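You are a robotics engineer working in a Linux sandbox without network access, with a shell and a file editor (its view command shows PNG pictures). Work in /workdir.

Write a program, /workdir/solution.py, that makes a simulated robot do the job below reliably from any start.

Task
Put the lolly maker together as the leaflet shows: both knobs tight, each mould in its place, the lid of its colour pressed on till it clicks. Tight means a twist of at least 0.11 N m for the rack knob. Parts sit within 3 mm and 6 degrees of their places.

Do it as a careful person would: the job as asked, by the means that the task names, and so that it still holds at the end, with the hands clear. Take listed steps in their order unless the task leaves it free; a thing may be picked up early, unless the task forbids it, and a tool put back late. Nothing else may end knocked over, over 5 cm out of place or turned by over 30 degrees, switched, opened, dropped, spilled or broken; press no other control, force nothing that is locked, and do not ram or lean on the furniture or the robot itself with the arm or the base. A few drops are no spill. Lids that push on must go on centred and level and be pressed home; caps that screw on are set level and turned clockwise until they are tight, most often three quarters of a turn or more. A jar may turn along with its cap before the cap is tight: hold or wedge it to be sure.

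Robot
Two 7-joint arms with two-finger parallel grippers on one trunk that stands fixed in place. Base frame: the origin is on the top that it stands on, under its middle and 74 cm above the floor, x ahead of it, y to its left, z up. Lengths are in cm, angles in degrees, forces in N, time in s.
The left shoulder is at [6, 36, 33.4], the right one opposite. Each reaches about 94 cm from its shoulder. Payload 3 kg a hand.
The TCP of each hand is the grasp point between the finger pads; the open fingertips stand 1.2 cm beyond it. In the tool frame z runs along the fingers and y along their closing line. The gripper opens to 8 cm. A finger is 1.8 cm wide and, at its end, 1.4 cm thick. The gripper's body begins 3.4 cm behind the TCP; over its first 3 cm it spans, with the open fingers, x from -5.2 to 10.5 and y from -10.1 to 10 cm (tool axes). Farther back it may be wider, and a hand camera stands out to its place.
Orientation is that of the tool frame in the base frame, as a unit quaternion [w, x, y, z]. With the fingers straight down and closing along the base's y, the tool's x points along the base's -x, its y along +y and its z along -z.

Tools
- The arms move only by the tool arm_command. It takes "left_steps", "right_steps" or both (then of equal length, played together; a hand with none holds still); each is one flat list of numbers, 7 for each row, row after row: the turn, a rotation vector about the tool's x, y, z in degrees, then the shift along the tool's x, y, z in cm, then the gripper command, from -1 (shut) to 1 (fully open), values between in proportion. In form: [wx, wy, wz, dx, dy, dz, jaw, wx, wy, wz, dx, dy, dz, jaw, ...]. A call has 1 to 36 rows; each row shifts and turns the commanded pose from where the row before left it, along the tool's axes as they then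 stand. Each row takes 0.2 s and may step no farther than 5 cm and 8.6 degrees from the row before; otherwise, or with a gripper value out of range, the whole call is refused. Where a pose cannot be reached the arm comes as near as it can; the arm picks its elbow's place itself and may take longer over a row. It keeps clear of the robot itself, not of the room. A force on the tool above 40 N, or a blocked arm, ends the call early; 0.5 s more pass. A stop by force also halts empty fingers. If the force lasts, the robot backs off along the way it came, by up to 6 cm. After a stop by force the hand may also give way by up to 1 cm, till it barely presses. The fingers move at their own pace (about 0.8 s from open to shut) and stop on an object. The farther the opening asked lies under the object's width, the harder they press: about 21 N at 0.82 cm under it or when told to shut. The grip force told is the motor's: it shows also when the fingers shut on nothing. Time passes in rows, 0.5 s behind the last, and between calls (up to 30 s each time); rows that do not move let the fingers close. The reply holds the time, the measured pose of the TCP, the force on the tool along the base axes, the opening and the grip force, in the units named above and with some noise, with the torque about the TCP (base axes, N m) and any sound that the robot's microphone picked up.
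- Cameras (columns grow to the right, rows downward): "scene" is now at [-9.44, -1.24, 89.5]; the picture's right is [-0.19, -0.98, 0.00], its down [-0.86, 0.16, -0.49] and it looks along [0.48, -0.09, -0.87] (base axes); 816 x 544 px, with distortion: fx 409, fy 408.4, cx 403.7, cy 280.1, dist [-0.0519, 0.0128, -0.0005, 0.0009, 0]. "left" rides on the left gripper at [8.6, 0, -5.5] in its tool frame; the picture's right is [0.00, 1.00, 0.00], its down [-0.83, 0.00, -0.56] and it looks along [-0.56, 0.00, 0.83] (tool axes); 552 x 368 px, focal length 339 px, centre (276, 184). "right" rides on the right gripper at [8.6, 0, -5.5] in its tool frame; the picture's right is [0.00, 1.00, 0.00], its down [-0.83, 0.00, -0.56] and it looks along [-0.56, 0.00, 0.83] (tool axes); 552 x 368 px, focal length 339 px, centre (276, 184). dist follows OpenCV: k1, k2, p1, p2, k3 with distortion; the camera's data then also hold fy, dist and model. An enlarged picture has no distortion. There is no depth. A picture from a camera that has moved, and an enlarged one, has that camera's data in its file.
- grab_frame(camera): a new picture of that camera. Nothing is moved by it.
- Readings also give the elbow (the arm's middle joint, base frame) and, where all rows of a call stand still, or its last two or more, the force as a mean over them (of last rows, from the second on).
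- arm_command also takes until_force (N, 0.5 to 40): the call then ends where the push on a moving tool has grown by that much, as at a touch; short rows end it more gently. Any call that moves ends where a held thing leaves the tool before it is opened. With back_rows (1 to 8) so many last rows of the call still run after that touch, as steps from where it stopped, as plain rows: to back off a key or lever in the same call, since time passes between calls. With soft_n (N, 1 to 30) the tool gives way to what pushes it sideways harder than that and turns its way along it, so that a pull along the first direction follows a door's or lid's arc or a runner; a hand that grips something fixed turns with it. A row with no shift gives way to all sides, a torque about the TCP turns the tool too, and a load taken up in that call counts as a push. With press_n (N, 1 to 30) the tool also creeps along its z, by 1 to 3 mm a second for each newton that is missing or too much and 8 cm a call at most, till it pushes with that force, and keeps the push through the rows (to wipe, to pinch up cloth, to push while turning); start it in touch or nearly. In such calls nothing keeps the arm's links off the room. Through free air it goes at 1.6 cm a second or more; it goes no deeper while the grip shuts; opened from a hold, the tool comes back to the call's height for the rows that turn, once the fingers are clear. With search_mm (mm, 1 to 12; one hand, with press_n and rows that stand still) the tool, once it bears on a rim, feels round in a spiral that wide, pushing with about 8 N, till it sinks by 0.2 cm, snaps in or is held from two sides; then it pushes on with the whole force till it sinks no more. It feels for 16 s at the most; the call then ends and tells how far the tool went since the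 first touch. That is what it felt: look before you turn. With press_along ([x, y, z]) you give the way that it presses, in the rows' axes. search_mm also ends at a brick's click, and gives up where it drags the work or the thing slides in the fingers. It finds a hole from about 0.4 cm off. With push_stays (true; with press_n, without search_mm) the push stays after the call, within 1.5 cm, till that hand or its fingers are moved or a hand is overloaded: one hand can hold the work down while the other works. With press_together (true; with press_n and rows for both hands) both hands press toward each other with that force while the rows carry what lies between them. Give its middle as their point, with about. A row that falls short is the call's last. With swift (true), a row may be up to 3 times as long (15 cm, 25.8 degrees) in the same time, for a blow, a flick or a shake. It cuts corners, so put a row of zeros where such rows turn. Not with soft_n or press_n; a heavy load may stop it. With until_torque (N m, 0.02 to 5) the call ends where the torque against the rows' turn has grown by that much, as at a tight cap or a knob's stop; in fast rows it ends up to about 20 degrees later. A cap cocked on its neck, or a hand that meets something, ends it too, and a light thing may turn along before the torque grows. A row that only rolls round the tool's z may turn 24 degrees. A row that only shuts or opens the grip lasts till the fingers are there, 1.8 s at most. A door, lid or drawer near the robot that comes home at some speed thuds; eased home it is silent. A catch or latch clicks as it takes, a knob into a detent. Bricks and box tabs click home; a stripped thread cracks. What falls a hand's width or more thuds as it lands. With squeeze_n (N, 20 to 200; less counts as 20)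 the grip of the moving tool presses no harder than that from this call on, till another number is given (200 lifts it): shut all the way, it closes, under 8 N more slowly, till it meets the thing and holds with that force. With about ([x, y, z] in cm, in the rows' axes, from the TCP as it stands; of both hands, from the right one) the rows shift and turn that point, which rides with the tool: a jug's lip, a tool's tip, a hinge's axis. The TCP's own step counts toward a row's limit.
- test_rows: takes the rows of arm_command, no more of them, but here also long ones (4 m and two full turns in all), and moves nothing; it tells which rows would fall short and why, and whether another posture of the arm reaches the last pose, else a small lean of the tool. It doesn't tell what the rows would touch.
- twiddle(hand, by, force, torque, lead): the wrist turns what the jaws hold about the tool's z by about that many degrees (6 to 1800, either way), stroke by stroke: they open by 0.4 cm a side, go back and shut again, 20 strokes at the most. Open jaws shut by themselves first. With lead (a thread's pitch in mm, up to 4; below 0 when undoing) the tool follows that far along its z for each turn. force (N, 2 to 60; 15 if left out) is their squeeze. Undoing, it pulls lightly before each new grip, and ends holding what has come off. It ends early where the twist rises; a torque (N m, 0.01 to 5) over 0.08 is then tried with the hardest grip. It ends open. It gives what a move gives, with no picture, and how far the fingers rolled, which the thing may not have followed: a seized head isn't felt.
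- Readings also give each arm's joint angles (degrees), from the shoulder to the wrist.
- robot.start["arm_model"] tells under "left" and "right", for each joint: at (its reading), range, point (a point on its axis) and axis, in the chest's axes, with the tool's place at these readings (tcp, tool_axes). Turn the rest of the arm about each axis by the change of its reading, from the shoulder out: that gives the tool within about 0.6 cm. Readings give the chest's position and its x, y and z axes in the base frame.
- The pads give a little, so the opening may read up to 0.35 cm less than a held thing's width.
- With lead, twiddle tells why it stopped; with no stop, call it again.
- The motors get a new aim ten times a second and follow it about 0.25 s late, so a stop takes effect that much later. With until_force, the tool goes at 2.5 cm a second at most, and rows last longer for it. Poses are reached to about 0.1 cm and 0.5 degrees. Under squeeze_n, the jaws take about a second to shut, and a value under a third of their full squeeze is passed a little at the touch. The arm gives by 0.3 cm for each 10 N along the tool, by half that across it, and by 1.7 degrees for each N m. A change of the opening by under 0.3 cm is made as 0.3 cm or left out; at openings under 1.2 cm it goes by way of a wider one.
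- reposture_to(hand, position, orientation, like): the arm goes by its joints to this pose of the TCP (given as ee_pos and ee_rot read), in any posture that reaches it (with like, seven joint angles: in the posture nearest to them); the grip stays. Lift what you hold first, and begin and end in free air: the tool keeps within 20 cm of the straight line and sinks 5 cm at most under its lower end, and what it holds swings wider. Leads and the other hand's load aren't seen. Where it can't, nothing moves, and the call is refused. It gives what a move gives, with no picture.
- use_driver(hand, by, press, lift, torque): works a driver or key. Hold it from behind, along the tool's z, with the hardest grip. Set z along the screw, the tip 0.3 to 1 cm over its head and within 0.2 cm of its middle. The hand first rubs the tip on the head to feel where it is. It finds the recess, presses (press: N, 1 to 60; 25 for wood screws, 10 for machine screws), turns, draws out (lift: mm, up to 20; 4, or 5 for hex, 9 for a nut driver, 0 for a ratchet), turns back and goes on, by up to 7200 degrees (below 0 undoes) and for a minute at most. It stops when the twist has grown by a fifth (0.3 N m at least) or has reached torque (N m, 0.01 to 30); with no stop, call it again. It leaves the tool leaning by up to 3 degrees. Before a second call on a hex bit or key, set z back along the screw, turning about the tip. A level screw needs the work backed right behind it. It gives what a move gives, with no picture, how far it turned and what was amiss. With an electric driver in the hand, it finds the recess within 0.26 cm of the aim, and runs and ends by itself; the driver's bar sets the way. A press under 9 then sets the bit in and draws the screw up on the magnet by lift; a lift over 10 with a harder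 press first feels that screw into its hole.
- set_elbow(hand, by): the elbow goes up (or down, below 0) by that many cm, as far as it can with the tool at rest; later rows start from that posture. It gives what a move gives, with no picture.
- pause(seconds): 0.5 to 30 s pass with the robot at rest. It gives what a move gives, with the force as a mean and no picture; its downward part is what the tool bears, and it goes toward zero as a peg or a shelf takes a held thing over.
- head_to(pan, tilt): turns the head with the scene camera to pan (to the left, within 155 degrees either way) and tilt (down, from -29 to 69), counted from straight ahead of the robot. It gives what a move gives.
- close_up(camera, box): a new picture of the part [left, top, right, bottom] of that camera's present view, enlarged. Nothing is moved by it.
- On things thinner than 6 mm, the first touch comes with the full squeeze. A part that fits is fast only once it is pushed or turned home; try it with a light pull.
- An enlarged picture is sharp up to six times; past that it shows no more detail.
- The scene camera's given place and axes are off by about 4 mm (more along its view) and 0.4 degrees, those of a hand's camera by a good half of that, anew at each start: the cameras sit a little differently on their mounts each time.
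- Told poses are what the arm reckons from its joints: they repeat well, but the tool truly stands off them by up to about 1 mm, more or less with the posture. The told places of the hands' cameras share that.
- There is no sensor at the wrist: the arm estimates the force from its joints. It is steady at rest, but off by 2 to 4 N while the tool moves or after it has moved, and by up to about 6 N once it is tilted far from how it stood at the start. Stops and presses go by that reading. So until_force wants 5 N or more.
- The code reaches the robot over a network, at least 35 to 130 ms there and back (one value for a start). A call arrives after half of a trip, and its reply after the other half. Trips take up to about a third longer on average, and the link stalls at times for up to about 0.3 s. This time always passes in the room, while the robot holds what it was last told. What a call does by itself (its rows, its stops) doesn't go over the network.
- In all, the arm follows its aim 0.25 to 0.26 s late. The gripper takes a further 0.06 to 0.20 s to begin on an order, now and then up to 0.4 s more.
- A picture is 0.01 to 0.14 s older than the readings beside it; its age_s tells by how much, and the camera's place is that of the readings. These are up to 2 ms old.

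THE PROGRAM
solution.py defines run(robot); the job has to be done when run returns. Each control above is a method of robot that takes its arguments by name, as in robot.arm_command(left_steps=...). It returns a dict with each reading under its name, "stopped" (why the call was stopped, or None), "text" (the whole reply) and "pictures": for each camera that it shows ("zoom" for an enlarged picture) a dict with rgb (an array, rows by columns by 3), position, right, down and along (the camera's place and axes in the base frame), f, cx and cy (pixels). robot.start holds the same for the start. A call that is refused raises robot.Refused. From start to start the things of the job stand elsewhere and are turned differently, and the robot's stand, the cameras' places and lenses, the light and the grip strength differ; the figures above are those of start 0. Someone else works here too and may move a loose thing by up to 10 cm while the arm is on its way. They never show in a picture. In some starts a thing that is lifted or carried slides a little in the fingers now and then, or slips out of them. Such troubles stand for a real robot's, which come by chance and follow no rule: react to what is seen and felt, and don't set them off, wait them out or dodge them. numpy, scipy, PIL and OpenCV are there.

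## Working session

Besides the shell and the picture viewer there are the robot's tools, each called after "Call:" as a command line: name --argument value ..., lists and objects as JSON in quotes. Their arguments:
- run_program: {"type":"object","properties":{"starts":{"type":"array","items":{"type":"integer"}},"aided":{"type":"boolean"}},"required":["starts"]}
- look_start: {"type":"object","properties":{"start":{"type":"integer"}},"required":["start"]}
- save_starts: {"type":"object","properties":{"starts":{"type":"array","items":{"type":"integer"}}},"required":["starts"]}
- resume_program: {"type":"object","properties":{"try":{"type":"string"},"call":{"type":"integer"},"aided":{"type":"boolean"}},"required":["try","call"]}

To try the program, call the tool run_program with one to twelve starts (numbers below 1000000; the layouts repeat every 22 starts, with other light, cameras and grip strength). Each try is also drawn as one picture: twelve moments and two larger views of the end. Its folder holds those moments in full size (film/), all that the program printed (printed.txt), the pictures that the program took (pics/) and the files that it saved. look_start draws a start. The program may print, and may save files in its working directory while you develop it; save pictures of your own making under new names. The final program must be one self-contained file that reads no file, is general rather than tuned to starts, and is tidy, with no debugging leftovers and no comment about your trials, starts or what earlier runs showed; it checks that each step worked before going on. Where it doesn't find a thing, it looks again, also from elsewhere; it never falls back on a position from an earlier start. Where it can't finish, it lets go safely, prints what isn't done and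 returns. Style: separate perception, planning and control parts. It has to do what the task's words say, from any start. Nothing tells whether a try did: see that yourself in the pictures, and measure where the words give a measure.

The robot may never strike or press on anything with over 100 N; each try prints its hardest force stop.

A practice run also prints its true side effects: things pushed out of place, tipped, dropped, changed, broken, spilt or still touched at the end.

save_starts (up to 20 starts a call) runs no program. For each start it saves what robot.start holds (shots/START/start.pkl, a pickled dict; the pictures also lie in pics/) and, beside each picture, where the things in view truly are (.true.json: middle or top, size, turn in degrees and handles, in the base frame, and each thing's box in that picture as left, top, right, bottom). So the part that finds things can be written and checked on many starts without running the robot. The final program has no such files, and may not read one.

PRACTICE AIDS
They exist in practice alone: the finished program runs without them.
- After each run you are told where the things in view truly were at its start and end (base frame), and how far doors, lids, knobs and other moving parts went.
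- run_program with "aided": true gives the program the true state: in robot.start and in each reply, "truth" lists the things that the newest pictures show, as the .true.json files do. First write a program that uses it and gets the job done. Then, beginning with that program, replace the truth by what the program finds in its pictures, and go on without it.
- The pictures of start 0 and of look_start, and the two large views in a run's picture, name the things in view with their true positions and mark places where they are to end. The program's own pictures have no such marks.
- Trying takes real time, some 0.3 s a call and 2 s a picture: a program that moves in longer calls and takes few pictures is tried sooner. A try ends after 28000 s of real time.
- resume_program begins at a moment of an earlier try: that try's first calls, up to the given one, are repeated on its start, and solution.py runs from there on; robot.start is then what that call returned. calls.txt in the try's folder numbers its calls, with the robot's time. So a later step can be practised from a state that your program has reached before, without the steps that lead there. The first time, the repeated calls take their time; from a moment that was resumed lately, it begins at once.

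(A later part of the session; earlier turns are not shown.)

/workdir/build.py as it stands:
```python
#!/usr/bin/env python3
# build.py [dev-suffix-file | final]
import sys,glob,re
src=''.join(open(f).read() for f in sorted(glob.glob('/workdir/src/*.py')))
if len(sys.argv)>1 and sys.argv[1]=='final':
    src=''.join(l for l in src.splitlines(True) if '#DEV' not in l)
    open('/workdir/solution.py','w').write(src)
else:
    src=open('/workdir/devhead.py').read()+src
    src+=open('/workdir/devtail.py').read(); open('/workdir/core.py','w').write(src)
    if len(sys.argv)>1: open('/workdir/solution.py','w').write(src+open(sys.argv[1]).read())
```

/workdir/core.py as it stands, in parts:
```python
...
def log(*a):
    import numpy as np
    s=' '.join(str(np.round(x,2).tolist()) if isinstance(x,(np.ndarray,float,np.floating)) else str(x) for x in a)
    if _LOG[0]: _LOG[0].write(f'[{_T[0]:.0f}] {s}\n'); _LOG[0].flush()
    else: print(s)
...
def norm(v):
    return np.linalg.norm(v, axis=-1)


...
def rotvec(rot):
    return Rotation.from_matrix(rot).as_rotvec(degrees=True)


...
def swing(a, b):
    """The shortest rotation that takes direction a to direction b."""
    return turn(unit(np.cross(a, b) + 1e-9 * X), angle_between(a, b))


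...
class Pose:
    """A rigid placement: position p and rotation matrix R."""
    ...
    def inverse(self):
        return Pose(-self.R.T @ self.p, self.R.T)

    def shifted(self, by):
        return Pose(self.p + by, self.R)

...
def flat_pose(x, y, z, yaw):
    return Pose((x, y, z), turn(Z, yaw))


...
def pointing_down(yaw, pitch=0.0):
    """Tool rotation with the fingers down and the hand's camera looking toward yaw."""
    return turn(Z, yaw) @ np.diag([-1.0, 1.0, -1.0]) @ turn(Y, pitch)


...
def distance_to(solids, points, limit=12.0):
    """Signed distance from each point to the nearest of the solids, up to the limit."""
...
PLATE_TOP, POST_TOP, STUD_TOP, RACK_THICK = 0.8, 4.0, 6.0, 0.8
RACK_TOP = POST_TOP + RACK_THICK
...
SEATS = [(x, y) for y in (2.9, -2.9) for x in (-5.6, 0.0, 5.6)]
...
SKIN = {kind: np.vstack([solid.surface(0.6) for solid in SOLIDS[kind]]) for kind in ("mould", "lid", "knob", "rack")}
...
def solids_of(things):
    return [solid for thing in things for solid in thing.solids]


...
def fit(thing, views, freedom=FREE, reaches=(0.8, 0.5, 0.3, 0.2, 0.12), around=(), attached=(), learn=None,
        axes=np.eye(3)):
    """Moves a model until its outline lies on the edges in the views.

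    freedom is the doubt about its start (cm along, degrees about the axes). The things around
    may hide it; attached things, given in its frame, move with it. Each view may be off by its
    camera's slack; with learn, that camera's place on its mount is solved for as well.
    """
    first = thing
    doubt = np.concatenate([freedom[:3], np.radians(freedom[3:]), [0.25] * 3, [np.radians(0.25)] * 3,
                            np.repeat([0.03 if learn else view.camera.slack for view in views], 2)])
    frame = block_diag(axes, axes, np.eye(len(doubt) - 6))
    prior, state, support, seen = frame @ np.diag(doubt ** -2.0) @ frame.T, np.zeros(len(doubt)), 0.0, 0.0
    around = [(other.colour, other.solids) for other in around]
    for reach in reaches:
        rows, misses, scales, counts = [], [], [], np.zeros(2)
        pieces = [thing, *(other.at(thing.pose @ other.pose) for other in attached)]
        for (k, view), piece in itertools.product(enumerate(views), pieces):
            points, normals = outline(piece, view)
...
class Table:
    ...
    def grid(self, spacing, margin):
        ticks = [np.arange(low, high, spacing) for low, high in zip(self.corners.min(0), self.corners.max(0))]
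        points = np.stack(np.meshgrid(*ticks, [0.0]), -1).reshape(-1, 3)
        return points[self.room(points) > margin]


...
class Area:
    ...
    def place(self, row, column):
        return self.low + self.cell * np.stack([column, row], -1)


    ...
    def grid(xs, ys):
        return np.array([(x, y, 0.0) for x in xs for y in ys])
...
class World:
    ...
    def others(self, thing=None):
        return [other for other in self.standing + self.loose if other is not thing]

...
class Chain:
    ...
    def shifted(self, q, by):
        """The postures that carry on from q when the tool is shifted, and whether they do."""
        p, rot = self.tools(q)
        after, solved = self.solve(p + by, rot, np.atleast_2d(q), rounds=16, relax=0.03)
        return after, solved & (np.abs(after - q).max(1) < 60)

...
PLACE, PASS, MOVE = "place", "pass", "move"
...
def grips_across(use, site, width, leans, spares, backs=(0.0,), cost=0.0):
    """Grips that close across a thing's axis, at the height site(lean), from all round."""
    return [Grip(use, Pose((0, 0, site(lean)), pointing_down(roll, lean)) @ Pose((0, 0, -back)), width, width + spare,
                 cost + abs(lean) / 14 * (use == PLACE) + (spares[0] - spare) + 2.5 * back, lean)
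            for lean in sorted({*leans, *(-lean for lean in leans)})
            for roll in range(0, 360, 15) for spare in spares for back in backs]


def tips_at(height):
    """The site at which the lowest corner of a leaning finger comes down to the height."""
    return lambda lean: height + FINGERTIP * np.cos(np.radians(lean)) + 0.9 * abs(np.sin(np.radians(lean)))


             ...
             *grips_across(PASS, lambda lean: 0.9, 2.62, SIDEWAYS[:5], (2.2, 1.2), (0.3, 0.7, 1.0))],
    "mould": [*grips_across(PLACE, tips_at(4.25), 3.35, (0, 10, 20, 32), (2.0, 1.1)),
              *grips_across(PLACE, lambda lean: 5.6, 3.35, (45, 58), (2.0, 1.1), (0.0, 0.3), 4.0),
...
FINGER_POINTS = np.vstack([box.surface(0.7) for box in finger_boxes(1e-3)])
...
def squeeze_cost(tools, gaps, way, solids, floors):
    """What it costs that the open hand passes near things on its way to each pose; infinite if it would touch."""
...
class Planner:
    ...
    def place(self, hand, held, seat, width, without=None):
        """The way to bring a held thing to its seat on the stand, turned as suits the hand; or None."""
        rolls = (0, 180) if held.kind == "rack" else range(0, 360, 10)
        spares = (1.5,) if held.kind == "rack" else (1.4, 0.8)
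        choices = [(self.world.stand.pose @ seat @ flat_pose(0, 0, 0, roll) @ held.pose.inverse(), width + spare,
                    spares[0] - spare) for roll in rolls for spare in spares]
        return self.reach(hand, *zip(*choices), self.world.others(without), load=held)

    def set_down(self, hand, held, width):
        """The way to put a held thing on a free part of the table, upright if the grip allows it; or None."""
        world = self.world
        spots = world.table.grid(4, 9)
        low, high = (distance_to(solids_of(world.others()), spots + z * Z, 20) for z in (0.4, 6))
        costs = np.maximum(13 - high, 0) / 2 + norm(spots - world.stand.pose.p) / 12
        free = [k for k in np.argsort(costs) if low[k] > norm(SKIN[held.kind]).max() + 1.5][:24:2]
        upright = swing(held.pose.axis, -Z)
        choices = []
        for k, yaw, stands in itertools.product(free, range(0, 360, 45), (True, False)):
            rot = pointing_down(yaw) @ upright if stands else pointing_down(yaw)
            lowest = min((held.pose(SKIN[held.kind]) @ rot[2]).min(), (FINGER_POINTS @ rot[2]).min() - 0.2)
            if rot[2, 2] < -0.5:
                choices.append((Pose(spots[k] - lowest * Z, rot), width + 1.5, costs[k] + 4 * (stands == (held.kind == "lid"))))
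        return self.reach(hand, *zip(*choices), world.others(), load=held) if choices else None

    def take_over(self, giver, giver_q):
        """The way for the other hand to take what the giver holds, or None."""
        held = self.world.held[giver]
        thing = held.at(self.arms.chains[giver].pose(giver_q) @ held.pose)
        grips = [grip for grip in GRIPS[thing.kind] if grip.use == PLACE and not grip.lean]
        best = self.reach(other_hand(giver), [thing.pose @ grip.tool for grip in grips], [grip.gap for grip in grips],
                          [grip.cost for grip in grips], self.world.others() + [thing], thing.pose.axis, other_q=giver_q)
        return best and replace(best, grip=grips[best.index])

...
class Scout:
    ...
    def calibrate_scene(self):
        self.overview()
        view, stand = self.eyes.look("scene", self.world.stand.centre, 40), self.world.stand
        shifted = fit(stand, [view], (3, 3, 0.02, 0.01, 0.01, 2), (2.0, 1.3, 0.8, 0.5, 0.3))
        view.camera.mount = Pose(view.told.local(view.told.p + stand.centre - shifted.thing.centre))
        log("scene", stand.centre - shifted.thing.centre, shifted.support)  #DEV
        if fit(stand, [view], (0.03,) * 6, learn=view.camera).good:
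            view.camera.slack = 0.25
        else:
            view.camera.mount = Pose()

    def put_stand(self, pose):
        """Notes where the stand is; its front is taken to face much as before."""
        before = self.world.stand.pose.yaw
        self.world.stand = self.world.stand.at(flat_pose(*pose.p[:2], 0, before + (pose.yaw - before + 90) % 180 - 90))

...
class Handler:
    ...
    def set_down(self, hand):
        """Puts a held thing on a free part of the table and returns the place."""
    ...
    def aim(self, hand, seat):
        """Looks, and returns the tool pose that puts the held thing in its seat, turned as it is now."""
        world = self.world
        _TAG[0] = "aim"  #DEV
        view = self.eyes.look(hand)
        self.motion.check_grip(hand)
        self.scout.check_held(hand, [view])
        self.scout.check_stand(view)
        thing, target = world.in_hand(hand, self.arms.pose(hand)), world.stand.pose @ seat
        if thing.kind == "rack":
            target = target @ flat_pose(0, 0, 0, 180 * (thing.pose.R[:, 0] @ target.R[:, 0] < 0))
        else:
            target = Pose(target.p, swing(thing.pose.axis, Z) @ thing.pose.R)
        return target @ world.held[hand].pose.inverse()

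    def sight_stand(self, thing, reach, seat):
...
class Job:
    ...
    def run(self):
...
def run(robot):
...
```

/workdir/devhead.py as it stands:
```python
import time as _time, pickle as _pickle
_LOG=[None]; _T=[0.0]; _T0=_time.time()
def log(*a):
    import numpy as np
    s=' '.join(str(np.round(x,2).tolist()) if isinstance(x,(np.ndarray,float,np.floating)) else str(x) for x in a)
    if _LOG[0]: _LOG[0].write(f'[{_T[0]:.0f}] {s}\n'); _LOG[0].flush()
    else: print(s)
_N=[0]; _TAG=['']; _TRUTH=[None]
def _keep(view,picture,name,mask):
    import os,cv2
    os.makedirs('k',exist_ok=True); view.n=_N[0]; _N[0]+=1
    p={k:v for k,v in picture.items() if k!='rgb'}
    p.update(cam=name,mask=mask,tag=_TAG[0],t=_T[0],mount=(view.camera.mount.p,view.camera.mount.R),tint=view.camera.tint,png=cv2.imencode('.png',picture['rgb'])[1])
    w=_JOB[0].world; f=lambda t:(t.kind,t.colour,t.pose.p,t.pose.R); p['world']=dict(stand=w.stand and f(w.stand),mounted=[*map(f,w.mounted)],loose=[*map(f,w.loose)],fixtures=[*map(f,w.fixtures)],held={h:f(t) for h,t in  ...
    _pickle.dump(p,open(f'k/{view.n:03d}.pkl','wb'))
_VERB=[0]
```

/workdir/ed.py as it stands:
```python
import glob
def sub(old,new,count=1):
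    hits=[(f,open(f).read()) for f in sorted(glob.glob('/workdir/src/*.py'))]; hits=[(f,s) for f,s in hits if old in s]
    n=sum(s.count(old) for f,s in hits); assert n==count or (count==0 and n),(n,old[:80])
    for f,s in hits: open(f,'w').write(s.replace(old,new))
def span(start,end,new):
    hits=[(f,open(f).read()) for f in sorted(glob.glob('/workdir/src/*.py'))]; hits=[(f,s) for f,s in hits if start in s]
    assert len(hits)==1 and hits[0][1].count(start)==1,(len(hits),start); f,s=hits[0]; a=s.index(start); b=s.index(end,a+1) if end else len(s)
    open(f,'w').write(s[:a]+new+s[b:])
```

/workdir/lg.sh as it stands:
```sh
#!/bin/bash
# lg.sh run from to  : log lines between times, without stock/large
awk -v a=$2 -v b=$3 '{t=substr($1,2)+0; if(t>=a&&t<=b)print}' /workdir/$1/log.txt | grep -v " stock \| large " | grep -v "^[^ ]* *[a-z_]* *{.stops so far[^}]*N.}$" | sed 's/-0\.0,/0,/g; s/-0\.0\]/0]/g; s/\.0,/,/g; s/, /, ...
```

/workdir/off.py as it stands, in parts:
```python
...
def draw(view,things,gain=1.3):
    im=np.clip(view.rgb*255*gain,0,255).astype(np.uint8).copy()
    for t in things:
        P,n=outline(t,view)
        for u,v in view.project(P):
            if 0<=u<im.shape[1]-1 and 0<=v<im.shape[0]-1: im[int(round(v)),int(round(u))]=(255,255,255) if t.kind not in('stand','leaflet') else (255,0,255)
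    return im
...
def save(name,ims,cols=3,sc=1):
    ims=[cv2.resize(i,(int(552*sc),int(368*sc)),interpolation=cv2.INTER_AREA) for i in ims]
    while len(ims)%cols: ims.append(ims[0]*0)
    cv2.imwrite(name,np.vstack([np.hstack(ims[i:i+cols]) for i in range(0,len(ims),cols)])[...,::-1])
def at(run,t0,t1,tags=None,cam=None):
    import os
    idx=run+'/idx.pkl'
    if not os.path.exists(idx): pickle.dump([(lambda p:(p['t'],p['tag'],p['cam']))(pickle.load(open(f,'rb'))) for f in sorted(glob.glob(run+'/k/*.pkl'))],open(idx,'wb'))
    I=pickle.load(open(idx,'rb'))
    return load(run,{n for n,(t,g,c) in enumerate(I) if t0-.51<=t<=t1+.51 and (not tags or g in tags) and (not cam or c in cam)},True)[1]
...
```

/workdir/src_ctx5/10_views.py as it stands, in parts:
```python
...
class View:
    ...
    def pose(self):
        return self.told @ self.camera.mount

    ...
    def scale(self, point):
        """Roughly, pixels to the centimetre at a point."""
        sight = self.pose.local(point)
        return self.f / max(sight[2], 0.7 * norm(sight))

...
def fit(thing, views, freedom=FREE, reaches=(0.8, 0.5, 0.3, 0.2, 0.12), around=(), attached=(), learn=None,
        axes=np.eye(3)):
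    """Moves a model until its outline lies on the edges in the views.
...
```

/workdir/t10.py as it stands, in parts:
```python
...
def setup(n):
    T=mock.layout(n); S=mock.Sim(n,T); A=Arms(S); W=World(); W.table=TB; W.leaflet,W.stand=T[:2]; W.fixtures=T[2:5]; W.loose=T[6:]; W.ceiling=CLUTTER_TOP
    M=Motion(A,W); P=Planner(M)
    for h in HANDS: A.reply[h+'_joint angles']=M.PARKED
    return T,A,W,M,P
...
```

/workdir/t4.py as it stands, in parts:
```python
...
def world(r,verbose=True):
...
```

```bash
cd /workdir && cat t10.py | cut -c1-220; python - <<'E'
from off import *
V=at('runs/026_start75',223,260,('aim',))+at('runs/026_start75',78,83,None,('scene',))+at('runs/026_start72',232,234,('aim',),('scene',))
ims=[]
for v in V:
    w=v.world; print(v.t,v.tag,v.camera.slack)
    ims.append(draw(v,[w.stand],1.3))
save('/tmp/a.png',ims,3,1)
E
```

```text
from off import *
import core,mock,sys
TB=Table(load('runs/021_start0',[0])[1][0])
def setup(n):
    T=mock.layout(n); S=mock.Sim(n,T); A=Arms(S); W=World(); W.table=TB; W.leaflet,W.stand=T[:2]; W.fixtures=T[2:5]; W.loose=T[6:]; W.ceiling=CLUTTER_TOP
    M=Motion(A,W); P=Planner(M)
    for h in HANDS: A.reply[h+'_joint angles']=M.PARKED
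    return T,A,W,M,P
def why(n,xy,alone=False):
    T,A,W,M,P=setup(n); t=min(W.loose,key=lambda t:norm(t.centre[:2]-xy))
    if alone: W.loose=[t]
    F=axis_pose(t.pose.p,t.pose.axis); G=[g for g in GRIPS[t.kind] if (F.R@g.tool.axis)[2]<-.62]; tools=[F@g.tool for g in G]; th=W.others()
    c=squeeze_cost(tools,[g.gap for g in G],Z,solids_of(x for x in th if x.kind!='tray'),solids_of(x for x in th if x.kind=='tray')); ok=np.flatnonzero(np.isfinite(c))
    print(n,t,t.centre,'tilt',round(t.pose.tilt),'head',round(heading_of(t.pose.axis)),len(G),'free',len(ok),sorted({(G[k].lean,G[k].width) for k in ok}))
    for h in HANDS if len(ok) else ():
        sp=M.space(h,M.PARKED); p,r=np.array([tools[k].p for k in ok]),np.array([tools[k].R for k in ok]); sd=sp.chain.seeds(p,r,M.PARKED); i=np.repeat(np.arange(len(ok)),sd.shape[1])
        q,s=sp.chain.solve(p[i],r[i],sd.reshape(-1,7)); q,i=q[s],i[s]
        if len(q):
            room,mar=sp.rooms(q,False)[0],sp.chain.margin(q); k=np.argmax(np.minimum(room*2,mar)); print('  ',h,'ik',len(q),'best',G[ok[i[k]]].lean,q[k].round(),'room',room[k].round(1),'margin',mar[k].round(1),'hover',P.
    r=P.pick(t); print('   pick',r and (r.hand,r.grip.use,r.grip.lean,r.grip.width,round(r.cost,1),r.way.round(1),r.q.round()))
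223.9 aim 0.05
223.9 aim 0.6
259.0 aim 0.05
259.0 aim 0.6
81.8 cal 0.6
81.8 cal 0.6
233.0 aim 0.05
```

View /tmp/a.png

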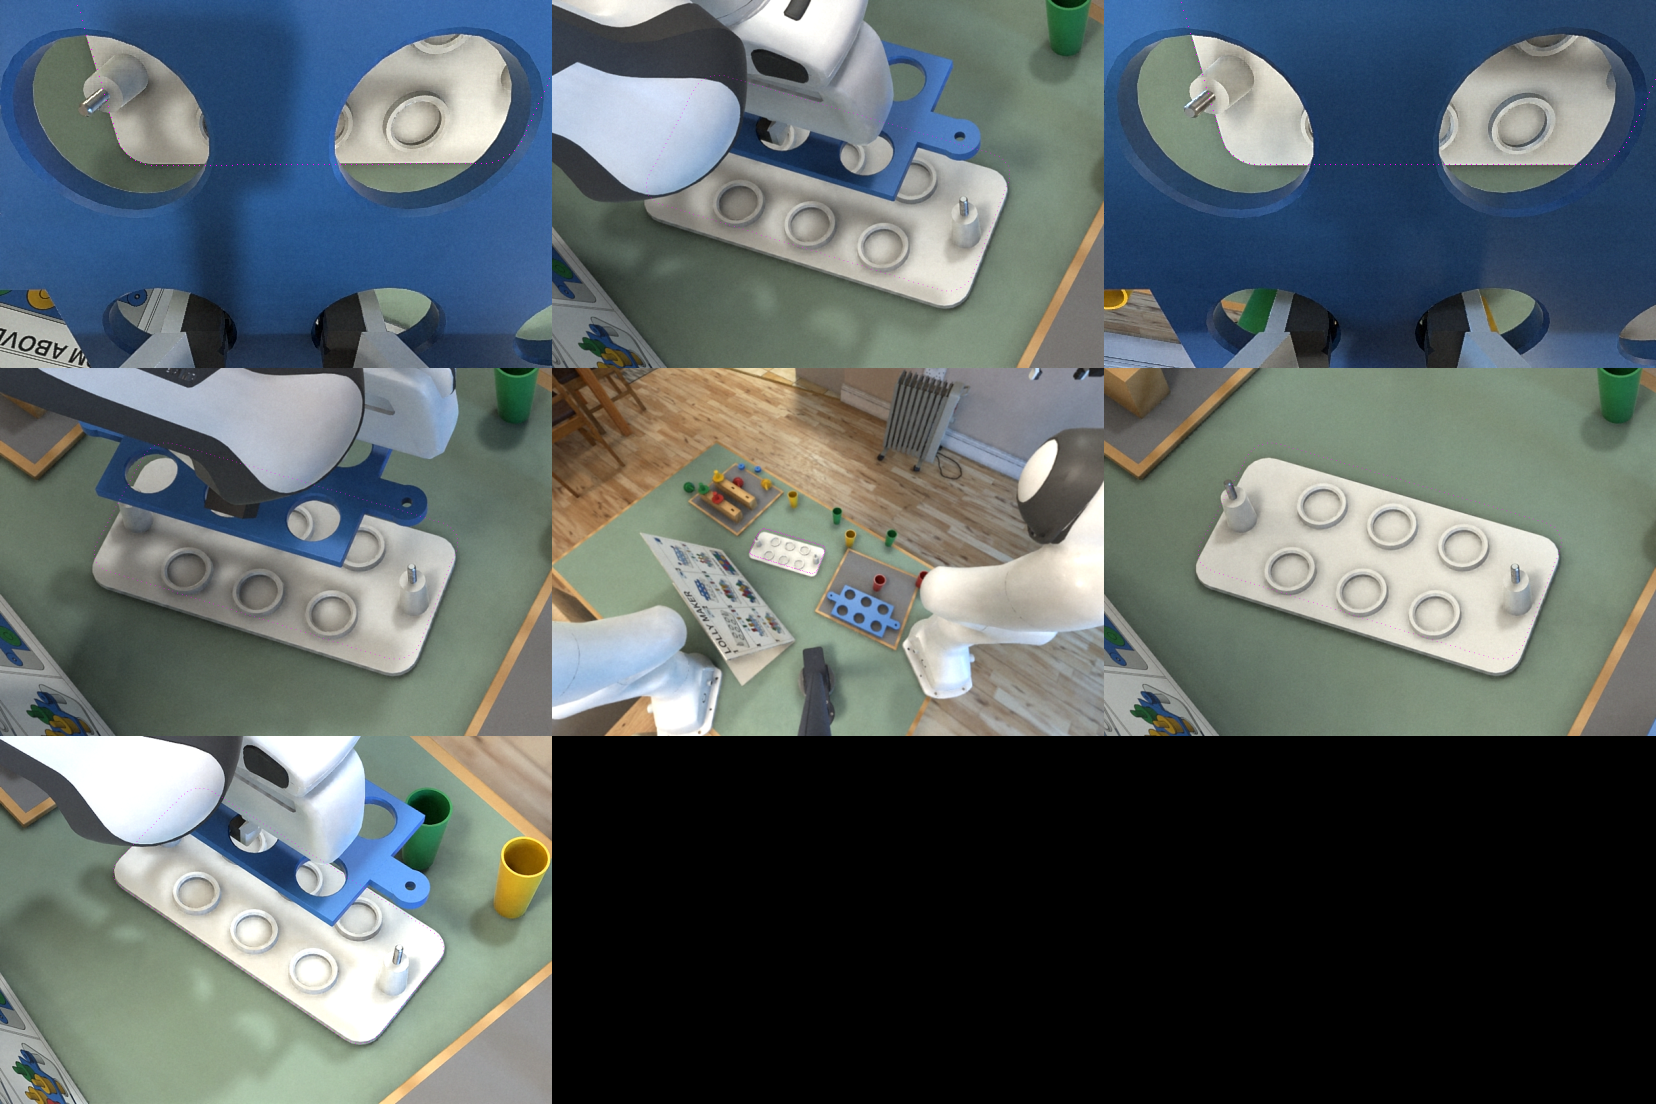

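```bash
cd /workdir && sed -n 1,95p src/10_views.py; python - <<'E'
from off import *
view=at('runs/026_start75',78,83,None,('scene',))[1]; stand=view.world.stand
print(view.f,view.middle,view.scale(stand.centre), view.told.p)
for R in [(2.0,),(2.0,1.3),(2.0,1.3,.8),(2.0, 1.3, 0.8, 0.5, 0.3)]:
    f=fit(stand,[view],(3, 3, 0.02, 0.01, 0.01, 2),R); print(R,f.thing.centre-stand.centre,f.thing.pose.yaw-stand.pose.yaw,f.support,f.seen)
view.camera.slack=.01
f=fit(stand,[view],(3, 3, 0.02, 0.01, 0.01, 2),(2.0, 1.3, 0.8, 0.5, 0.3)); print(f.thing.centre-stand.centre,f.thing.pose.yaw-stand.pose.yaw,f.support,f.seen)
E
grep -h "\] scene" runs/02[246]_start*/log.txt
```

```text
# ======================================================================
# Perception: pictures and outlines
# ======================================================================

CAMERA_IN_TOOL = Pose(CAMERA_AT, turn(Y, -CAMERA_PITCH) @ turn(Z, 90))
TABLE_TINT = vec(0.885, 1.0, 0.865)


def ramp(value, start, end):
    return np.clip((value - start) / (end - start), 0, 1)


def to_hsv(rgb):
    hue, sat, val = cv2.split(cv2.cvtColor(rgb, cv2.COLOR_RGB2HSV))
    return np.where(hue > 300, hue - 360, hue), sat, val


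def table_tint(rgb, tint):
    """The commonest colour near the given tint of the table's green, or None if little of it shows."""
    pixels = cv2.resize(rgb, None, fx=0.25, fy=0.25, interpolation=cv2.INTER_AREA).reshape(-1, 3) + 1.0
    tints = (pixels / pixels[:, 1:2])[(pixels[:, 1] > 45) & (pixels[:, 0] + pixels[:, 2] < 1.89 * pixels[:, 1])
                                      & (pixels[:, 0] < 1.04 * pixels[:, 1])]
    for radius in (0.25, 0.16, 0.12, 0.12):
        near = norm(tints - tint) < radius
        if near.sum() < 0.08 * len(pixels):
            return None
        tint = np.median(tints[near], 0)
    return tint


def colour_maps(rgb):
    """How surely each pixel of a white-balanced picture belongs to each material."""
    smooth = cv2.GaussianBlur(rgb, (0, 0), 0.8)
    hue, sat, val = to_hsv(smooth)
    lit = ramp(val, 0.025, 0.06)

    def band(low, high, soft):
        return ramp(hue, low - soft, low + soft) * ramp(hue, high + soft, high - soft) * lit

    yellow = band(30, 62, 2) * ramp(hue + 14 * sat, 42.5, 46.5) * ramp(sat, 0.3, 0.45)
    table = band(62, 185, 12) * ramp(sat, 0.04, 0.08) * ramp(sat, 0.34, 0.24)
    level = np.median(val[table > 0.7]) if (table > 0.7).mean() > 0.03 else np.median(val)
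    maps = {"red": band(-25, 14, 3) * ramp(sat, 0.3, 0.5),
            "yellow": yellow,
            "green": band(105, 175, 8) * ramp(sat, 0.24, 0.4),
            "blue": band(195, 245, 6) * ramp(sat, 0.24, 0.4),
            "wood": band(17, 42, 3) * ramp(sat, 0.2, 0.34) * (1 - yellow),
            "table": table,
            "bright": np.log(val + 0.03) / 0.45}
    grey = ramp(sat, 0.26, 0.18) * (1 - table)
    maps.update(grey=grey, white=grey * ramp(val / level, 1.0, 1.2), slate=grey * ramp(val / level, 1.3, 1.1),
                paper=1 - table)
    return {name: value.astype(np.float32) for name, value in maps.items()}


def sample(image, uv):
    uv = uv.astype(np.float32)
    return cv2.remap(image, uv[..., 0], uv[..., 1], cv2.INTER_LINEAR, borderMode=cv2.BORDER_REPLICATE)


def told_pose(picture):
    axes = np.transpose([picture["right"], picture["down"], picture["along"]])
    return Pose(picture["position"], Rotation.from_matrix(axes).as_matrix())


@dataclass
class Camera:
    """What has been learnt about one camera in this run."""
    name: str
    slack: float
    mount: Pose = field(default_factory=Pose)
    tint: np.ndarray = field(default_factory=TABLE_TINT.copy)


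class View:
    """One picture, with its camera's place and its colour maps."""

    def __init__(self, picture, camera):
        self.camera, self.told = camera, told_pose(picture)
        self.f, self.middle = picture["f"], vec(picture["cx"], picture["cy"])
        rgb = picture["rgb"]
        if picture.get("dist") is not None:
            lens = np.array([[self.f, 0, picture["cx"]], [0, picture["fy"], picture["cy"]], [0, 0, 1]])
            plain = np.array([[self.f, 0, picture["cx"]], [0, self.f, picture["cy"]], [0, 0, 1]])
            rgb = cv2.undistort(rgb, lens, np.array(picture["dist"]), None, plain)
        tint = table_tint(rgb, camera.tint) if self.f < 700 else None
        if tint is not None:
            camera.tint = tint
        self.rgb = (rgb * (TABLE_TINT / camera.tint / 255)).astype(np.float32)
        self.maps = colour_maps(self.rgb)
        self.open = np.ones(rgb.shape[:2], np.uint8)

    @property
2072.4 [676.3 314.7] 20.152685337715685 [-9.52 -0.92 89.37]
(2.0,) [-0.7   0.28 -0.  ] 0.2447023217688269 0.755 1.0
(2.0, 1.3) [-0.5   0.26 -0.  ] 0.2765853343108873 0.93 1.0
(2.0, 1.3, 0.8) [-0.23  0.26 -0.  ] 0.2776815810084088 0.975 1.0
(2.0, 1.3, 0.8, 0.5, 0.3) [ 0.16  0.41 -0.  ] 0.24161607925524464 0.97 1.0
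[-1.1   0.36 -0.  ] 0.23146913971569916 0.705 1.0
[84] scene [-0.54, 0.42, 0.0] 0.96
[88] scene [-0.98, 0.07, 0.0] 0.96
[78] scene [-0.85, 0.32, 0.0] 0.97
[87] scene [-0.97, 0.39, 0.0] 0.97
[79] scene [-0.34, 0.0, -0.0] 0.97
[84] scene [1.24, 0.04, -0.0] 0.98
[80] scene [-0.09, 0.56, 0.0] 0.98
[80] scene [1.03, 0.06, -0.0] 0.97
[90] scene [-0.01, 0.3, -0.0] 0.96
[79] scene [0.0, 0.03, 0.0] 0.98
[103] scene [0.25, -0.11, -0.0] 0.97
[78] scene [-1.21, 0.18, 0.0] 0.97
[84] scene [-0.52, 0.14, 0.0] 0.97
[78] scene [-0.6, -0.15, 0.0] 0.98
[82] scene [-0.16, -0.41, 0.0] 0.97
[78] scene [-0.08, -0.41, 0.0] 0.98
[76] scene [0.03, 0.15, 0.0] 0.95
[78] scene [-0.93, -0.3, 0.0] 0.98
[83] scene [-0.49, 0.87, -0.0] 0.97
```

```bash
cd /workdir && python - <<'E'
from ed import *
sub('''    doubt = np.concatenate([freedom[:3], np.radians(freedom[3:]), [0.25] * 3, [np.radians(0.25)] * 3,
''','''    askew = [learn.slack if learn else 1.0] * 3
    doubt = np.concatenate([freedom[:3], np.radians(freedom[3:]), askew, np.radians(askew),
''')
span('''        shifted = fit(stand, [view], (3, 3, 0.02, 0.01, 0.01, 2), (2.0, 1.3''','''    def put_stand(''','''        found = fit(stand, [view], (0.03,) * 6, (2.6, 1.8, 1.2, 0.8, 0.5, 0.3, 0.2), learn=view.camera)
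        log("scene", view.camera.mount.p, rotvec(view.camera.mount.R), found.support)  #DEV
        if found.good:
            view.camera.slack = 0.25
        else:
            view.camera.mount = Pose()

''')
E
./build.py; python - <<'E'
from off import *
import glob
for r in sorted(glob.glob('runs/02[246]_start*')):
    try: view=at(r,60,110,('cal',),('scene',))[-1]
    except Exception as e: continue
    if not view.world: continue
    stand=view.world.stand; c=view.camera; c.mount=Pose(); c.slack=.6
    f=fit(stand,[view],(0.03,)*6,(2.6,1.8,1.2,0.8,0.5,0.3,0.2),learn=c); c.slack=.25
    out=[]
    for v in at(r,100,500,('aim',),('scene',))[:2]:
        v.camera=c; w=v.world
        g=fit(w.stand,[v],(0.6,0.6,0.02,0.01,0.01,3),around=w.loose+w.inhand,attached=w.mounted); out.append((round(float(norm(g.thing.centre-w.stand.centre)),2),round(g.support,2)))
    print(r[-11:],c.mount.p,rotvec(c.mount.R),round(f.support,2),out)
E
```

```text
024_start44 [-0.27  0.11 -0.4 ] [ 0.08 -0.08 -0.  ] 0.96 []
024_start46 [ 0.01  0.31 -0.7 ] [0.12 0.01 0.09] 0.97 [(0.1, np.float64(1.0)), (0.11, np.float64(0.93))]
024_start47 [-0.14  0.28 -0.54] [ 0.07 -0.11 -0.1 ] 0.96 [(0.05, np.float64(0.73)), (0.04, np.float64(0.82))]
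024_start48 [-0.05 -0.02 -0.84] [ 0.24 -0.05 -0.17] 0.97 [(0.13, np.float64(0.91)), (0.11, np.float64(1.0))]
024_start50 [ 0.12  0.31 -0.16] [-0.32 -0.01 -0.12] 0.97 []
024_start51 [-0.18 -0.35  0.78] [ 0.29  0.02 -0.13] 0.98 [(0.16, np.float64(0.9)), (0.16, np.float64(0.88))]
024_start52 [-0.36  0.1  -0.07] [ 0.22 -0.06 -0.19] 0.98 []
024_start53 [-0.13 -0.16  0.7 ] [0.13 0.03 0.25] 0.97 []
024_start55 [0.04 0.38 0.23] [-0.49 -0.19 -0.61] 0.97 [(0.05, np.float64(1.0)), (0.06, np.float64(1.0))]
024_start57 [ 0.03 -0.3  -0.08] [ 0.24 -0.14 -0.04] 0.98 []
024_start58 [ 0.14 -0.06  0.13] [-0.14  0.08 -0.3 ] 0.97 [(0.15, np.float64(0.99)), (0.13, np.float64(1.0))]
024_start65 [-0.14  0.2  -0.92] [ 0.42 -0.03  0.02] 0.97 [(0.11, np.float64(0.91)), (0.08, np.float64(0.92))]
026_start72 [-0.03 -0.01 -0.42] [-0.25  0.05 -0.43] 0.97 [(0.17, np.float64(1.0)), (0.16, np.float64(1.0))]
026_start74 [ 0.05  0.02 -0.47] [ 0.23  0.04 -0.06] 0.98 [(0.09, np.float64(1.0)), (0.08, np.float64(0.98))]
026_start75 [ 0.18 -0.2  -0.2 ] [0.44 0.02 0.24] 0.97 [(0.06, np.float64(0.97)), (0.15, np.float64(0.91))]
026_start76 [ 0.34 -0.16 -0.13] [ 0.08  0.14 -0.07] 0.98 [(0.17, np.float64(0.99)), (0.17, np.float64(0.99))]
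026_start78 [-0.22 -0.15  0.02] [ 0.28 -0.15  0.19] 0.96 [(0.16, np.float64(1.0)), (0.14, np.float64(1.0))]
026_start79 [ 0.08  0.33 -0.63] [-0.17 -0.04  0.18] 0.98 [(0.1, np.float64(1.0)), (0.08, np.float64(1.0))]
026_start81 [-0.64  0.24 -0.38] [-0.07  0.29 -0.48] 0.98 [(0.13, np.float64(0.91)), (0.06, np.float64(1.0))]
```

```bash
cd /workdir && cat > t14.py <<'E'
from t10 import *
def restore(run,t0,t1,tags=None,k=-1):
    """planner in the state of a logged picture"""
    v=at(run,t0,t1,tags)[k]; n=int(run.split('start')[1])%22
    T,A,W,M,P=setup(n); w=v.world
    W.stand,W.leaflet,W.mounted,W.loose,W.fixtures,W.held=w.stand,w.leaflet,w.mounted,w.loose,w.fixtures,w.held
    for t in W.mounted: t.fast=True
    return v,A,W,M,P
E
python - <<'E'
from t14 import *
v,A,W,M,P=restore('runs/026_start72',320,328)
h='right'; held=W.held[h]; print(held.pose.p,held.pose.tilt)
seat=Pose((*SEATS[1],PLATE_TOP))
print(P.place(h,held,seat,3.35))
tools=[W.stand.pose@seat@flat_pose(0,0,0,r)@held.pose.inverse() for r in range(0,360,10)]
th=W.others(); fl=[t for t in th if t.kind in('tray','rack')]
print(squeeze_cost(tools,[4.15]*36,Z,solids_of(t for t in th if t not in fl),solids_of(fl)), tools[0].p)
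spots=W.table.grid(4,9); low,high=(distance_to(solids_of(W.others()),spots+z*Z,20) for z in (.4,6)); print(len(spots),(low>norm(SKIN['mould']).max()+1.5).sum())
print(P.set_down(h,held,3.35))
E
```

```text
[0.03 0.04 5.14] 178.90883503015417
None
[inf inf inf inf inf inf inf inf inf inf inf inf inf inf inf inf inf inf inf inf inf inf inf inf inf inf inf inf inf inf inf inf inf inf inf inf] [44.06  3.32  5.94]
388 81
None
```

```bash
cd /workdir && python - <<'E'
from ed import *
sub("*grips_across(PLACE, tips_at(4.25), 3.35,","*grips_across(PLACE, tips_at(4.5), 3.35,")
sub('''@dataclass
class Reach:''','''def tool_for(held, target):
    """The tool pose that puts a held thing at the target, or a little over it if the fingers would meet the rack."""
    tool = target @ held.pose.inverse()
    lack = RACK_TOP + 0.2 - tool(FINGER_POINTS)[:, 2].min()
    return tool if held.kind == "rack" else tool.shifted(np.clip(lack, 0, 0.7) * Z)


@dataclass
class Reach:''')
sub('''        choices = [(self.world.stand.pose @ seat @ flat_pose(0, 0, 0, roll) @ held.pose.inverse(), width + spare,
''','''        choices = [(tool_for(held, self.world.stand.pose @ seat @ flat_pose(0, 0, 0, roll)), width + spare,
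''')
sub("        return target @ world.held[hand].pose.inverse()\n","        return tool_for(world.held[hand], target)\n")
span('''        free = [k for k in np.argsort(costs) if low[k]''','''    def take_over(''','''        free = [k for k in np.argsort(costs) if low[k] > norm(SKIN[held.kind]).max() + 1.5]
        rots = [(pointing_down(yaw) @ righting, 4 * (stands == (held.kind == "lid"))) for yaw in range(0, 360, 45)
                for stands, righting in ((True, swing(held.pose.axis, -Z)), (False, np.eye(3)))]
        poses = [(Pose(-min((held.pose(SKIN[held.kind]) @ rot[2]).min(), (FINGER_POINTS @ rot[2]).min() - 0.2) * Z, rot), cost)
                 for rot, cost in rots if rot[2, 2] < -0.5]
        for first in range(0, len(free), 24):
            choices = [(pose.shifted(spots[k]), width + 1.5, costs[k] + cost) for k in free[first:first + 24:2] for pose, cost in poses]
            reach = self.reach(hand, *zip(*choices), world.others(), load=held)
            if reach:
                return reach
        return None

''')
E
./build.py; python - <<'E'
from t14 import *
v,A,W,M,P=restore('runs/026_start72',320,328)
h='right'; held=W.held[h]
seat=Pose((*SEATS[1],PLATE_TOP))
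r=P.place(h,held,seat,3.35); print(r and r.tool.p)
spots=W.table.grid(4,9); low,high=(distance_to(solids_of(W.others()),spots+z*Z,20) for z in (.4,6)); costs = np.maximum(13 - high, 0) / 2 + norm(spots - W.stand.pose.p) / 12
free=[k for k in np.argsort(costs) if low[k] > norm(SKIN[held.kind]).max() + 1.5]; print(spots[free][:,:2].round().astype(int).tolist())
r=P.set_down(h,held,3.35); print(r and r.tool.p)
E
./lg.sh runs/026_start79 634 1750 200 | grep -v "stand \[" | head -70; grep stock runs/026_start79/log.txt | head -20 | sed -E 's/([0-9]\.[0-9]{2})[0-9]+/\1/g'
```

```text
[44.07  3.19  6.23]
[[47, 44], [51, 44], [3, -8], [51, 40], [47, 48], [51, 48], [-1, -4], [43, 48], [-1, -8], [-1, -12], [51, 36], [47, 52], [43, 52], [51, 52], [39, 52], [3, -12], [47, 40], [7, -8], [-5, 0], [-5, -4], [55, 52], [-5, -8], [-5, -12], [-5, 4], [-5, -16], [47, 56], [43, 56], [51, 56], [39, 56], [55, 56], [-9, 0], [-9, 4], [-1, -16], [-9, -4], [-5, -20], [-9, 8], [35, 56], [59, 56], [-9, -8], [43, 44], [-9, -12], [-9, -16], [35, 52], [47, 60], [43, 60], [51, 60], [39, 60], [31, 52], [-1, 0], [55, 60], [-13, 0], [-13, 4], [-13, -4], [63, 56], [-13, 8], [59, 60], [-13, -8], [-13, -12], [55, 48], [3, -4], [47, 64], [43, 64], [51, 64], [55, 64], [-17, 0], [-17, 4], [-17, -4], [39, 48], [-17, -8], [55, 44], [27, 48], [-9, 12], [-1, -20], [47, 68], [51, 68], [-5, 8], [-21, 0], [-21, -4], [59, 52], [55, 40], [-1, -24]]
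[ -8.7  -11.84   5.14]
[634] seated green lid [-0.01,0,-0.02] tilt 0.41 sup 0.97 0.6
[634] EXP result ('tilt',2.42) True
[634] STEP the green lid at the front left
[634] TROUBLE no lid for it is to be found 
[638] mounted 10 loose 4
[638] missing 1 sweep False []
[638] mounted 10 loose 4
[638] STEP the green lid at the front left
[638] TROUBLE no lid for it is to be found 
[638] mounted 10 loose 4
[638] missing 1 sweep False []
[638] mounted 10 loose 4
[638] missing 1 sweep True [[19.05,-35.24,0.0],[49.05,64.76,0.0],[13.8,-10.74,0.0],[23.49,41.15,0.0],[28.11,5.7,0.0],[33.28,-21.01,0.0],[8.28,15.15,0.0],[39.61,30.87,0.0],[36.27,54.76,0.0],[66.19,64.7
[654] posture differs [6.7,-58.08,-18.67,75.53,36.22,72.44,19.64] [-14.2,-50.8,-26.6,73.9,61.1,83.9,11.2]
[654] reposture refused [-14.2,-50.8,-26.6,73.9,61.1,83.9,11.2] [24.7,-79.68,-27.76,60.89,54.43,64.56,39.36] reposture_to was refused: it found no way there; nothing moved
[659] posture differs [24.7,-79.68,-27.76,60.89,54.43,64.56,39.36] [13.6,-69.4,-48.2,58,80.5,77.2,36.0]
[676] reposture refused [12.3,50.3,154.9,93.6,11.7,104.4,-41.9] [-6.86,66.28,144.89,76.04,28.62,86.99,-42.07] reposture_to was refused: it found no way there; nothing moved
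[681] reposture refused [0.5,70.4,150.1,76.2,18.4,84.6,-36.8] [-26.02,82.26,134.87,58.49,45.55,69.57,-42.25] reposture_to was refused: it found no way there; nothing moved
[689] posture differs [-31.71,70.19,129.65,87.41,16.62,70.8,-33.28] [-50.4,43.6,113.6,84.3,53.6,86.3,-51.5]
[776] mounted 10 loose 4
[776] missing 1 sweep False [[15,51,0.0],[-27,9,0.0]]
[804] posture differs [23.33,-59.01,-19.62,82.52,37.12,74.27,-7.95] [0.4,-50.5,-26,80.3,61.8,87.7,-17.2]
[804] reposture refused [0.4,-50.5,-26,80.3,61.8,87.7,-17.2] [49.35,-81.01,-28.78,71.28,55.73,67.4,-1.97] reposture_to was refused: it found no way there; nothing moved
[810] posture differs [49.35,-81.01,-28.78,71.28,55.73,67.4,-1.97] [33.4,-67.6,-50.3,69.6,85.2,84.1,-6.9]
[815] posture differs [27.07,-75.88,32.66,90.06,59.32,97.5,-3.41] [57.2,-53.7,46.4,94,23.4,77.1,14.9]
[823] mounted 10 loose 4
[823] STEP the green lid at the front left
[823] TROUBLE no lid for it is to be found 
[834] posture differs [22.92,-70.15,63.6,92.94,61.13,76.71,82.78] [32,-51.4,74.1,95.5,38.4,63,92.4]
[843] mounted 10 loose 4
[843] missing 1 sweep False []
[843] mounted 10 loose 4
[843] missing 1 sweep True [[19.05,-35.24,0.0],[49.05,64.76,0.0],[13.8,-10.74,0.0],[23.49,41.15,0.0],[28.11,5.7,0.0],[33.28,-21.01,0.0],[8.28,15.15,0.0],[39.61,30.87,0.0],[36.27,54.76,0.0],[66.19,64.7
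[854] posture differs [7.39,-58.12,-20.06,75.6,36.1,72.33,19.9] [-13.8,-49.9,-28.4,73.5,61.7,84.5,11.5]
[854] reposture refused [-13.8,-49.9,-28.4,73.5,61.7,84.5,11.5] [24.89,-79.68,-29.09,60.95,54.39,64.45,39.55] reposture_to was refused: it found no way there; nothing moved
[859] posture differs [24.89,-79.68,-29.09,60.95,54.39,64.45,39.55] [13.9,-70,-48.5,59,79.7,76.1,35.8]
[878] posture differs [-6.86,66.38,144.92,76.19,28.58,86.84,-42.13] [-37.2,39,121.8,72,73.6,111.3,-57.8]
[878] reposture refused [-37.2,39,121.8,72,73.6,111.3,-57.8] [-26.01,82.27,134.94,58.57,45.45,69.49,-42.26] reposture_to was refused: it found no way there; nothing moved
[884] posture differs [-26.01,82.27,134.94,58.57,45.45,69.49,-42.26] [-37.2,62.3,101.4,57.2,85.7,86.5,-48.4]
[885] posture differs [-38.84,56.86,107.65,86.21,42.88,82.13,-37.08] [-43.1,40.3,95.4,84.7,61.5,93.4,-44.4]
[970] mounted 10 loose 4
[970] missing 1 sweep False [[15,51,0.0],[-27,9,0.0]]
[999] posture differs [22.92,-59.04,-18.61,82.57,37.13,74.16,-7.94] [-24.5,-41.4,-28.7,78.9,84.9,104,-20.9]
[999] reposture refused [-24.5,-41.4,-28.7,78.9,84.9,104,-20.9] [49.22,-81.06,-27.81,71.31,55.69,67.33,-1.96] reposture_to was refused: it found no way there; nothing moved
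[1004] posture differs [49.22,-81.06,-27.81,71.31,55.69,67.33,-1.96] [21.2,-52.1,-67.5,70.6,111.3,99.7,-5.2]
[1009] reposture refused [24.4,-66.2,4.3,85.7,77,100.4,-3.1] [23.14,-73.2,38.88,92.85,62.56,103.08,-2.55] reposture_to was refused: it found no way there; nothing moved
[1022] mounted 10 loose 4
[1022] STEP the green lid at the front left
[1022] TROUBLE no lid for it is to be found 
[1033] posture differs [23.14,-70.67,63.13,92.91,61.59,76.96,82.66] [32,-51.7,74,95.2,38.9,63.2,92.2]
[1042] mounted 10 loose 4
[1042] missing 1 sweep False []
[1042] mounted 10 loose 4
[1042] missing 1 sweep True [[19.05,-35.24,0.0],[49.05,64.76,0.0],[13.8,-10.74,0.0],[23.49,41.15,0.0],[28.11,5.7,0.0],[33.28,-21.01,0.0],[8.28,15.15,0.0],[39.61,30.87,0.0],[36.27,54.76,0.0],[66.19,64.
[1054] posture differs [7.63,-58.11,-20.52,75.66,35.94,72.27,20.03] [-13.8,-49.5,-29.1,73.4,62.1,85,11.2]
[1054] reposture refused [-13.8,-49.5,-29.1,73.4,62.1,85,11.2] [24.95,-79.67,-29.53,60.99,54.32,64.4,39.64] reposture_to was refused: it found no way there; nothing moved
[1060] posture differs [24.95,-79.67,-29.53,60.99,54.32,64.4,39.64] [13,-70.3,-49.2,60.5,80.3,76,34.9]
[1080] posture differs [-6.78,66.38,144.88,76.29,28.61,86.86,-42.12] [-37.3,38.9,121.9,72.2,73.5,111.1,-57.7]
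[1080] reposture refused [-37.3,38.9,121.9,72.2,73.5,111.1,-57.7] [-25.96,82.25,134.86,58.58,45.62,69.62,-42.25] reposture_to was refused: it found no way there; nothing moved
[1086] posture differs [-25.96,82.25,134.86,58.58,45.62,69.62,-42.25] [-36.8,62.6,101.4,57.4,85.8,86.8,-48.9]
[1088] posture differs [-38.57,57.06,107.65,86.34,42.95,82.33,-37.42] [-42.6,40.5,95.3,84.5,61.2,93.9,-44.6]
[1176] mounted 10 loose 4
[1176] missing 1 sweep False [[-27,9,0.0]]
[1193] posture differs [7.31,69.8,142.85,95.82,64.94,89.42,-78.6] [-21.8,46.1,131.9,94.6,96.3,118.1,-82.3]
[1193] reposture refused [-21.8,46.1,131.9,94.6,96.3,118.1,-82.3] [-8.9,22.63,138.95,70.81,63.93,118.31,-69.5] reposture_to was refused: it found no way there; nothing moved
[1196] {'right hand out of reach,approached as far as the arm can': "row 9 (row 9: the arm would meet the robot's body; short by 1.3 cm and 2.0 degrees)"}
[1196] posture differs [-8.9,22.63,138.95,70.81,63.93,118.31,-69.5] [-20.2,31,136.8,81.9,82,120.9,-76.1]
[1206] mounted 10 loose 4
[1206] STEP the green lid at the front left
[1206] TROUBLE no lid for it is to be found 
[176]   stock holders [71.11, 23.27, 0.02] tilt 0.0 head 41.32
[176]   stock tray [71.11, 23.27, 0.02] tilt 0.0 head 41.32
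[176]   stock tray [26.27, -19.89, 0.02] tilt 0.0 head 47.71
[176]   stock rack [21.44, -15.53, 1.79] tilt 0.0 head 47.73
[176]   stock red mould [27.04, -25.33, 4.11] tilt 0.0 head -0.13
[176]   stock red lid [66.13, 28.93, 5.47] tilt 0.0 head 164.03
[176]   stock red lid [74.75, 18.85, 2.52] tilt 69.24 head -47.57
[176]   stock red mould [37.07, -35.33, 3.3] tilt 0.0 head 3.61
[176]   stock yellow mould [40.66, -15.63, 4.34] tilt 0.41 head 0.62
[176]   stock yellow mould [32.6, -17.37, 4.11] tilt 0.0 head 1.3
[176]   stock yellow lid [78.19, 26.4, 5.47] tilt 0.0 head -0.08
[176]   stock yellow lid [80.1, 18.46, 3.1] tilt 114.93 head 136.93
[176]   stock green mould [44.7, -24.08, 1.38] tilt 84.79 head -26.94
[176]   stock green mould [52.57, -16.74, 3.12] tilt 1.42 head 14.33
[176]   stock green lid [63.53, 15.28, 5.32] tilt 8.2 head -155.38
[176]   stock knob [64.79, -5.5, 0.75] tilt 0.0 head -154.88
[176]   stock knob [76.6, 36.76, 1.55] tilt 0.0 head -65.62
[176]   stock holders [71.11, 23.27, 0.02] tilt 0.0 head 41.32
[176]   stock tray [71.11, 23.27, 0.02] tilt 0.0 head 41.32
[176]   stock tray [26.27, -19.89, 0.02] tilt 0.0 head 47.71
```

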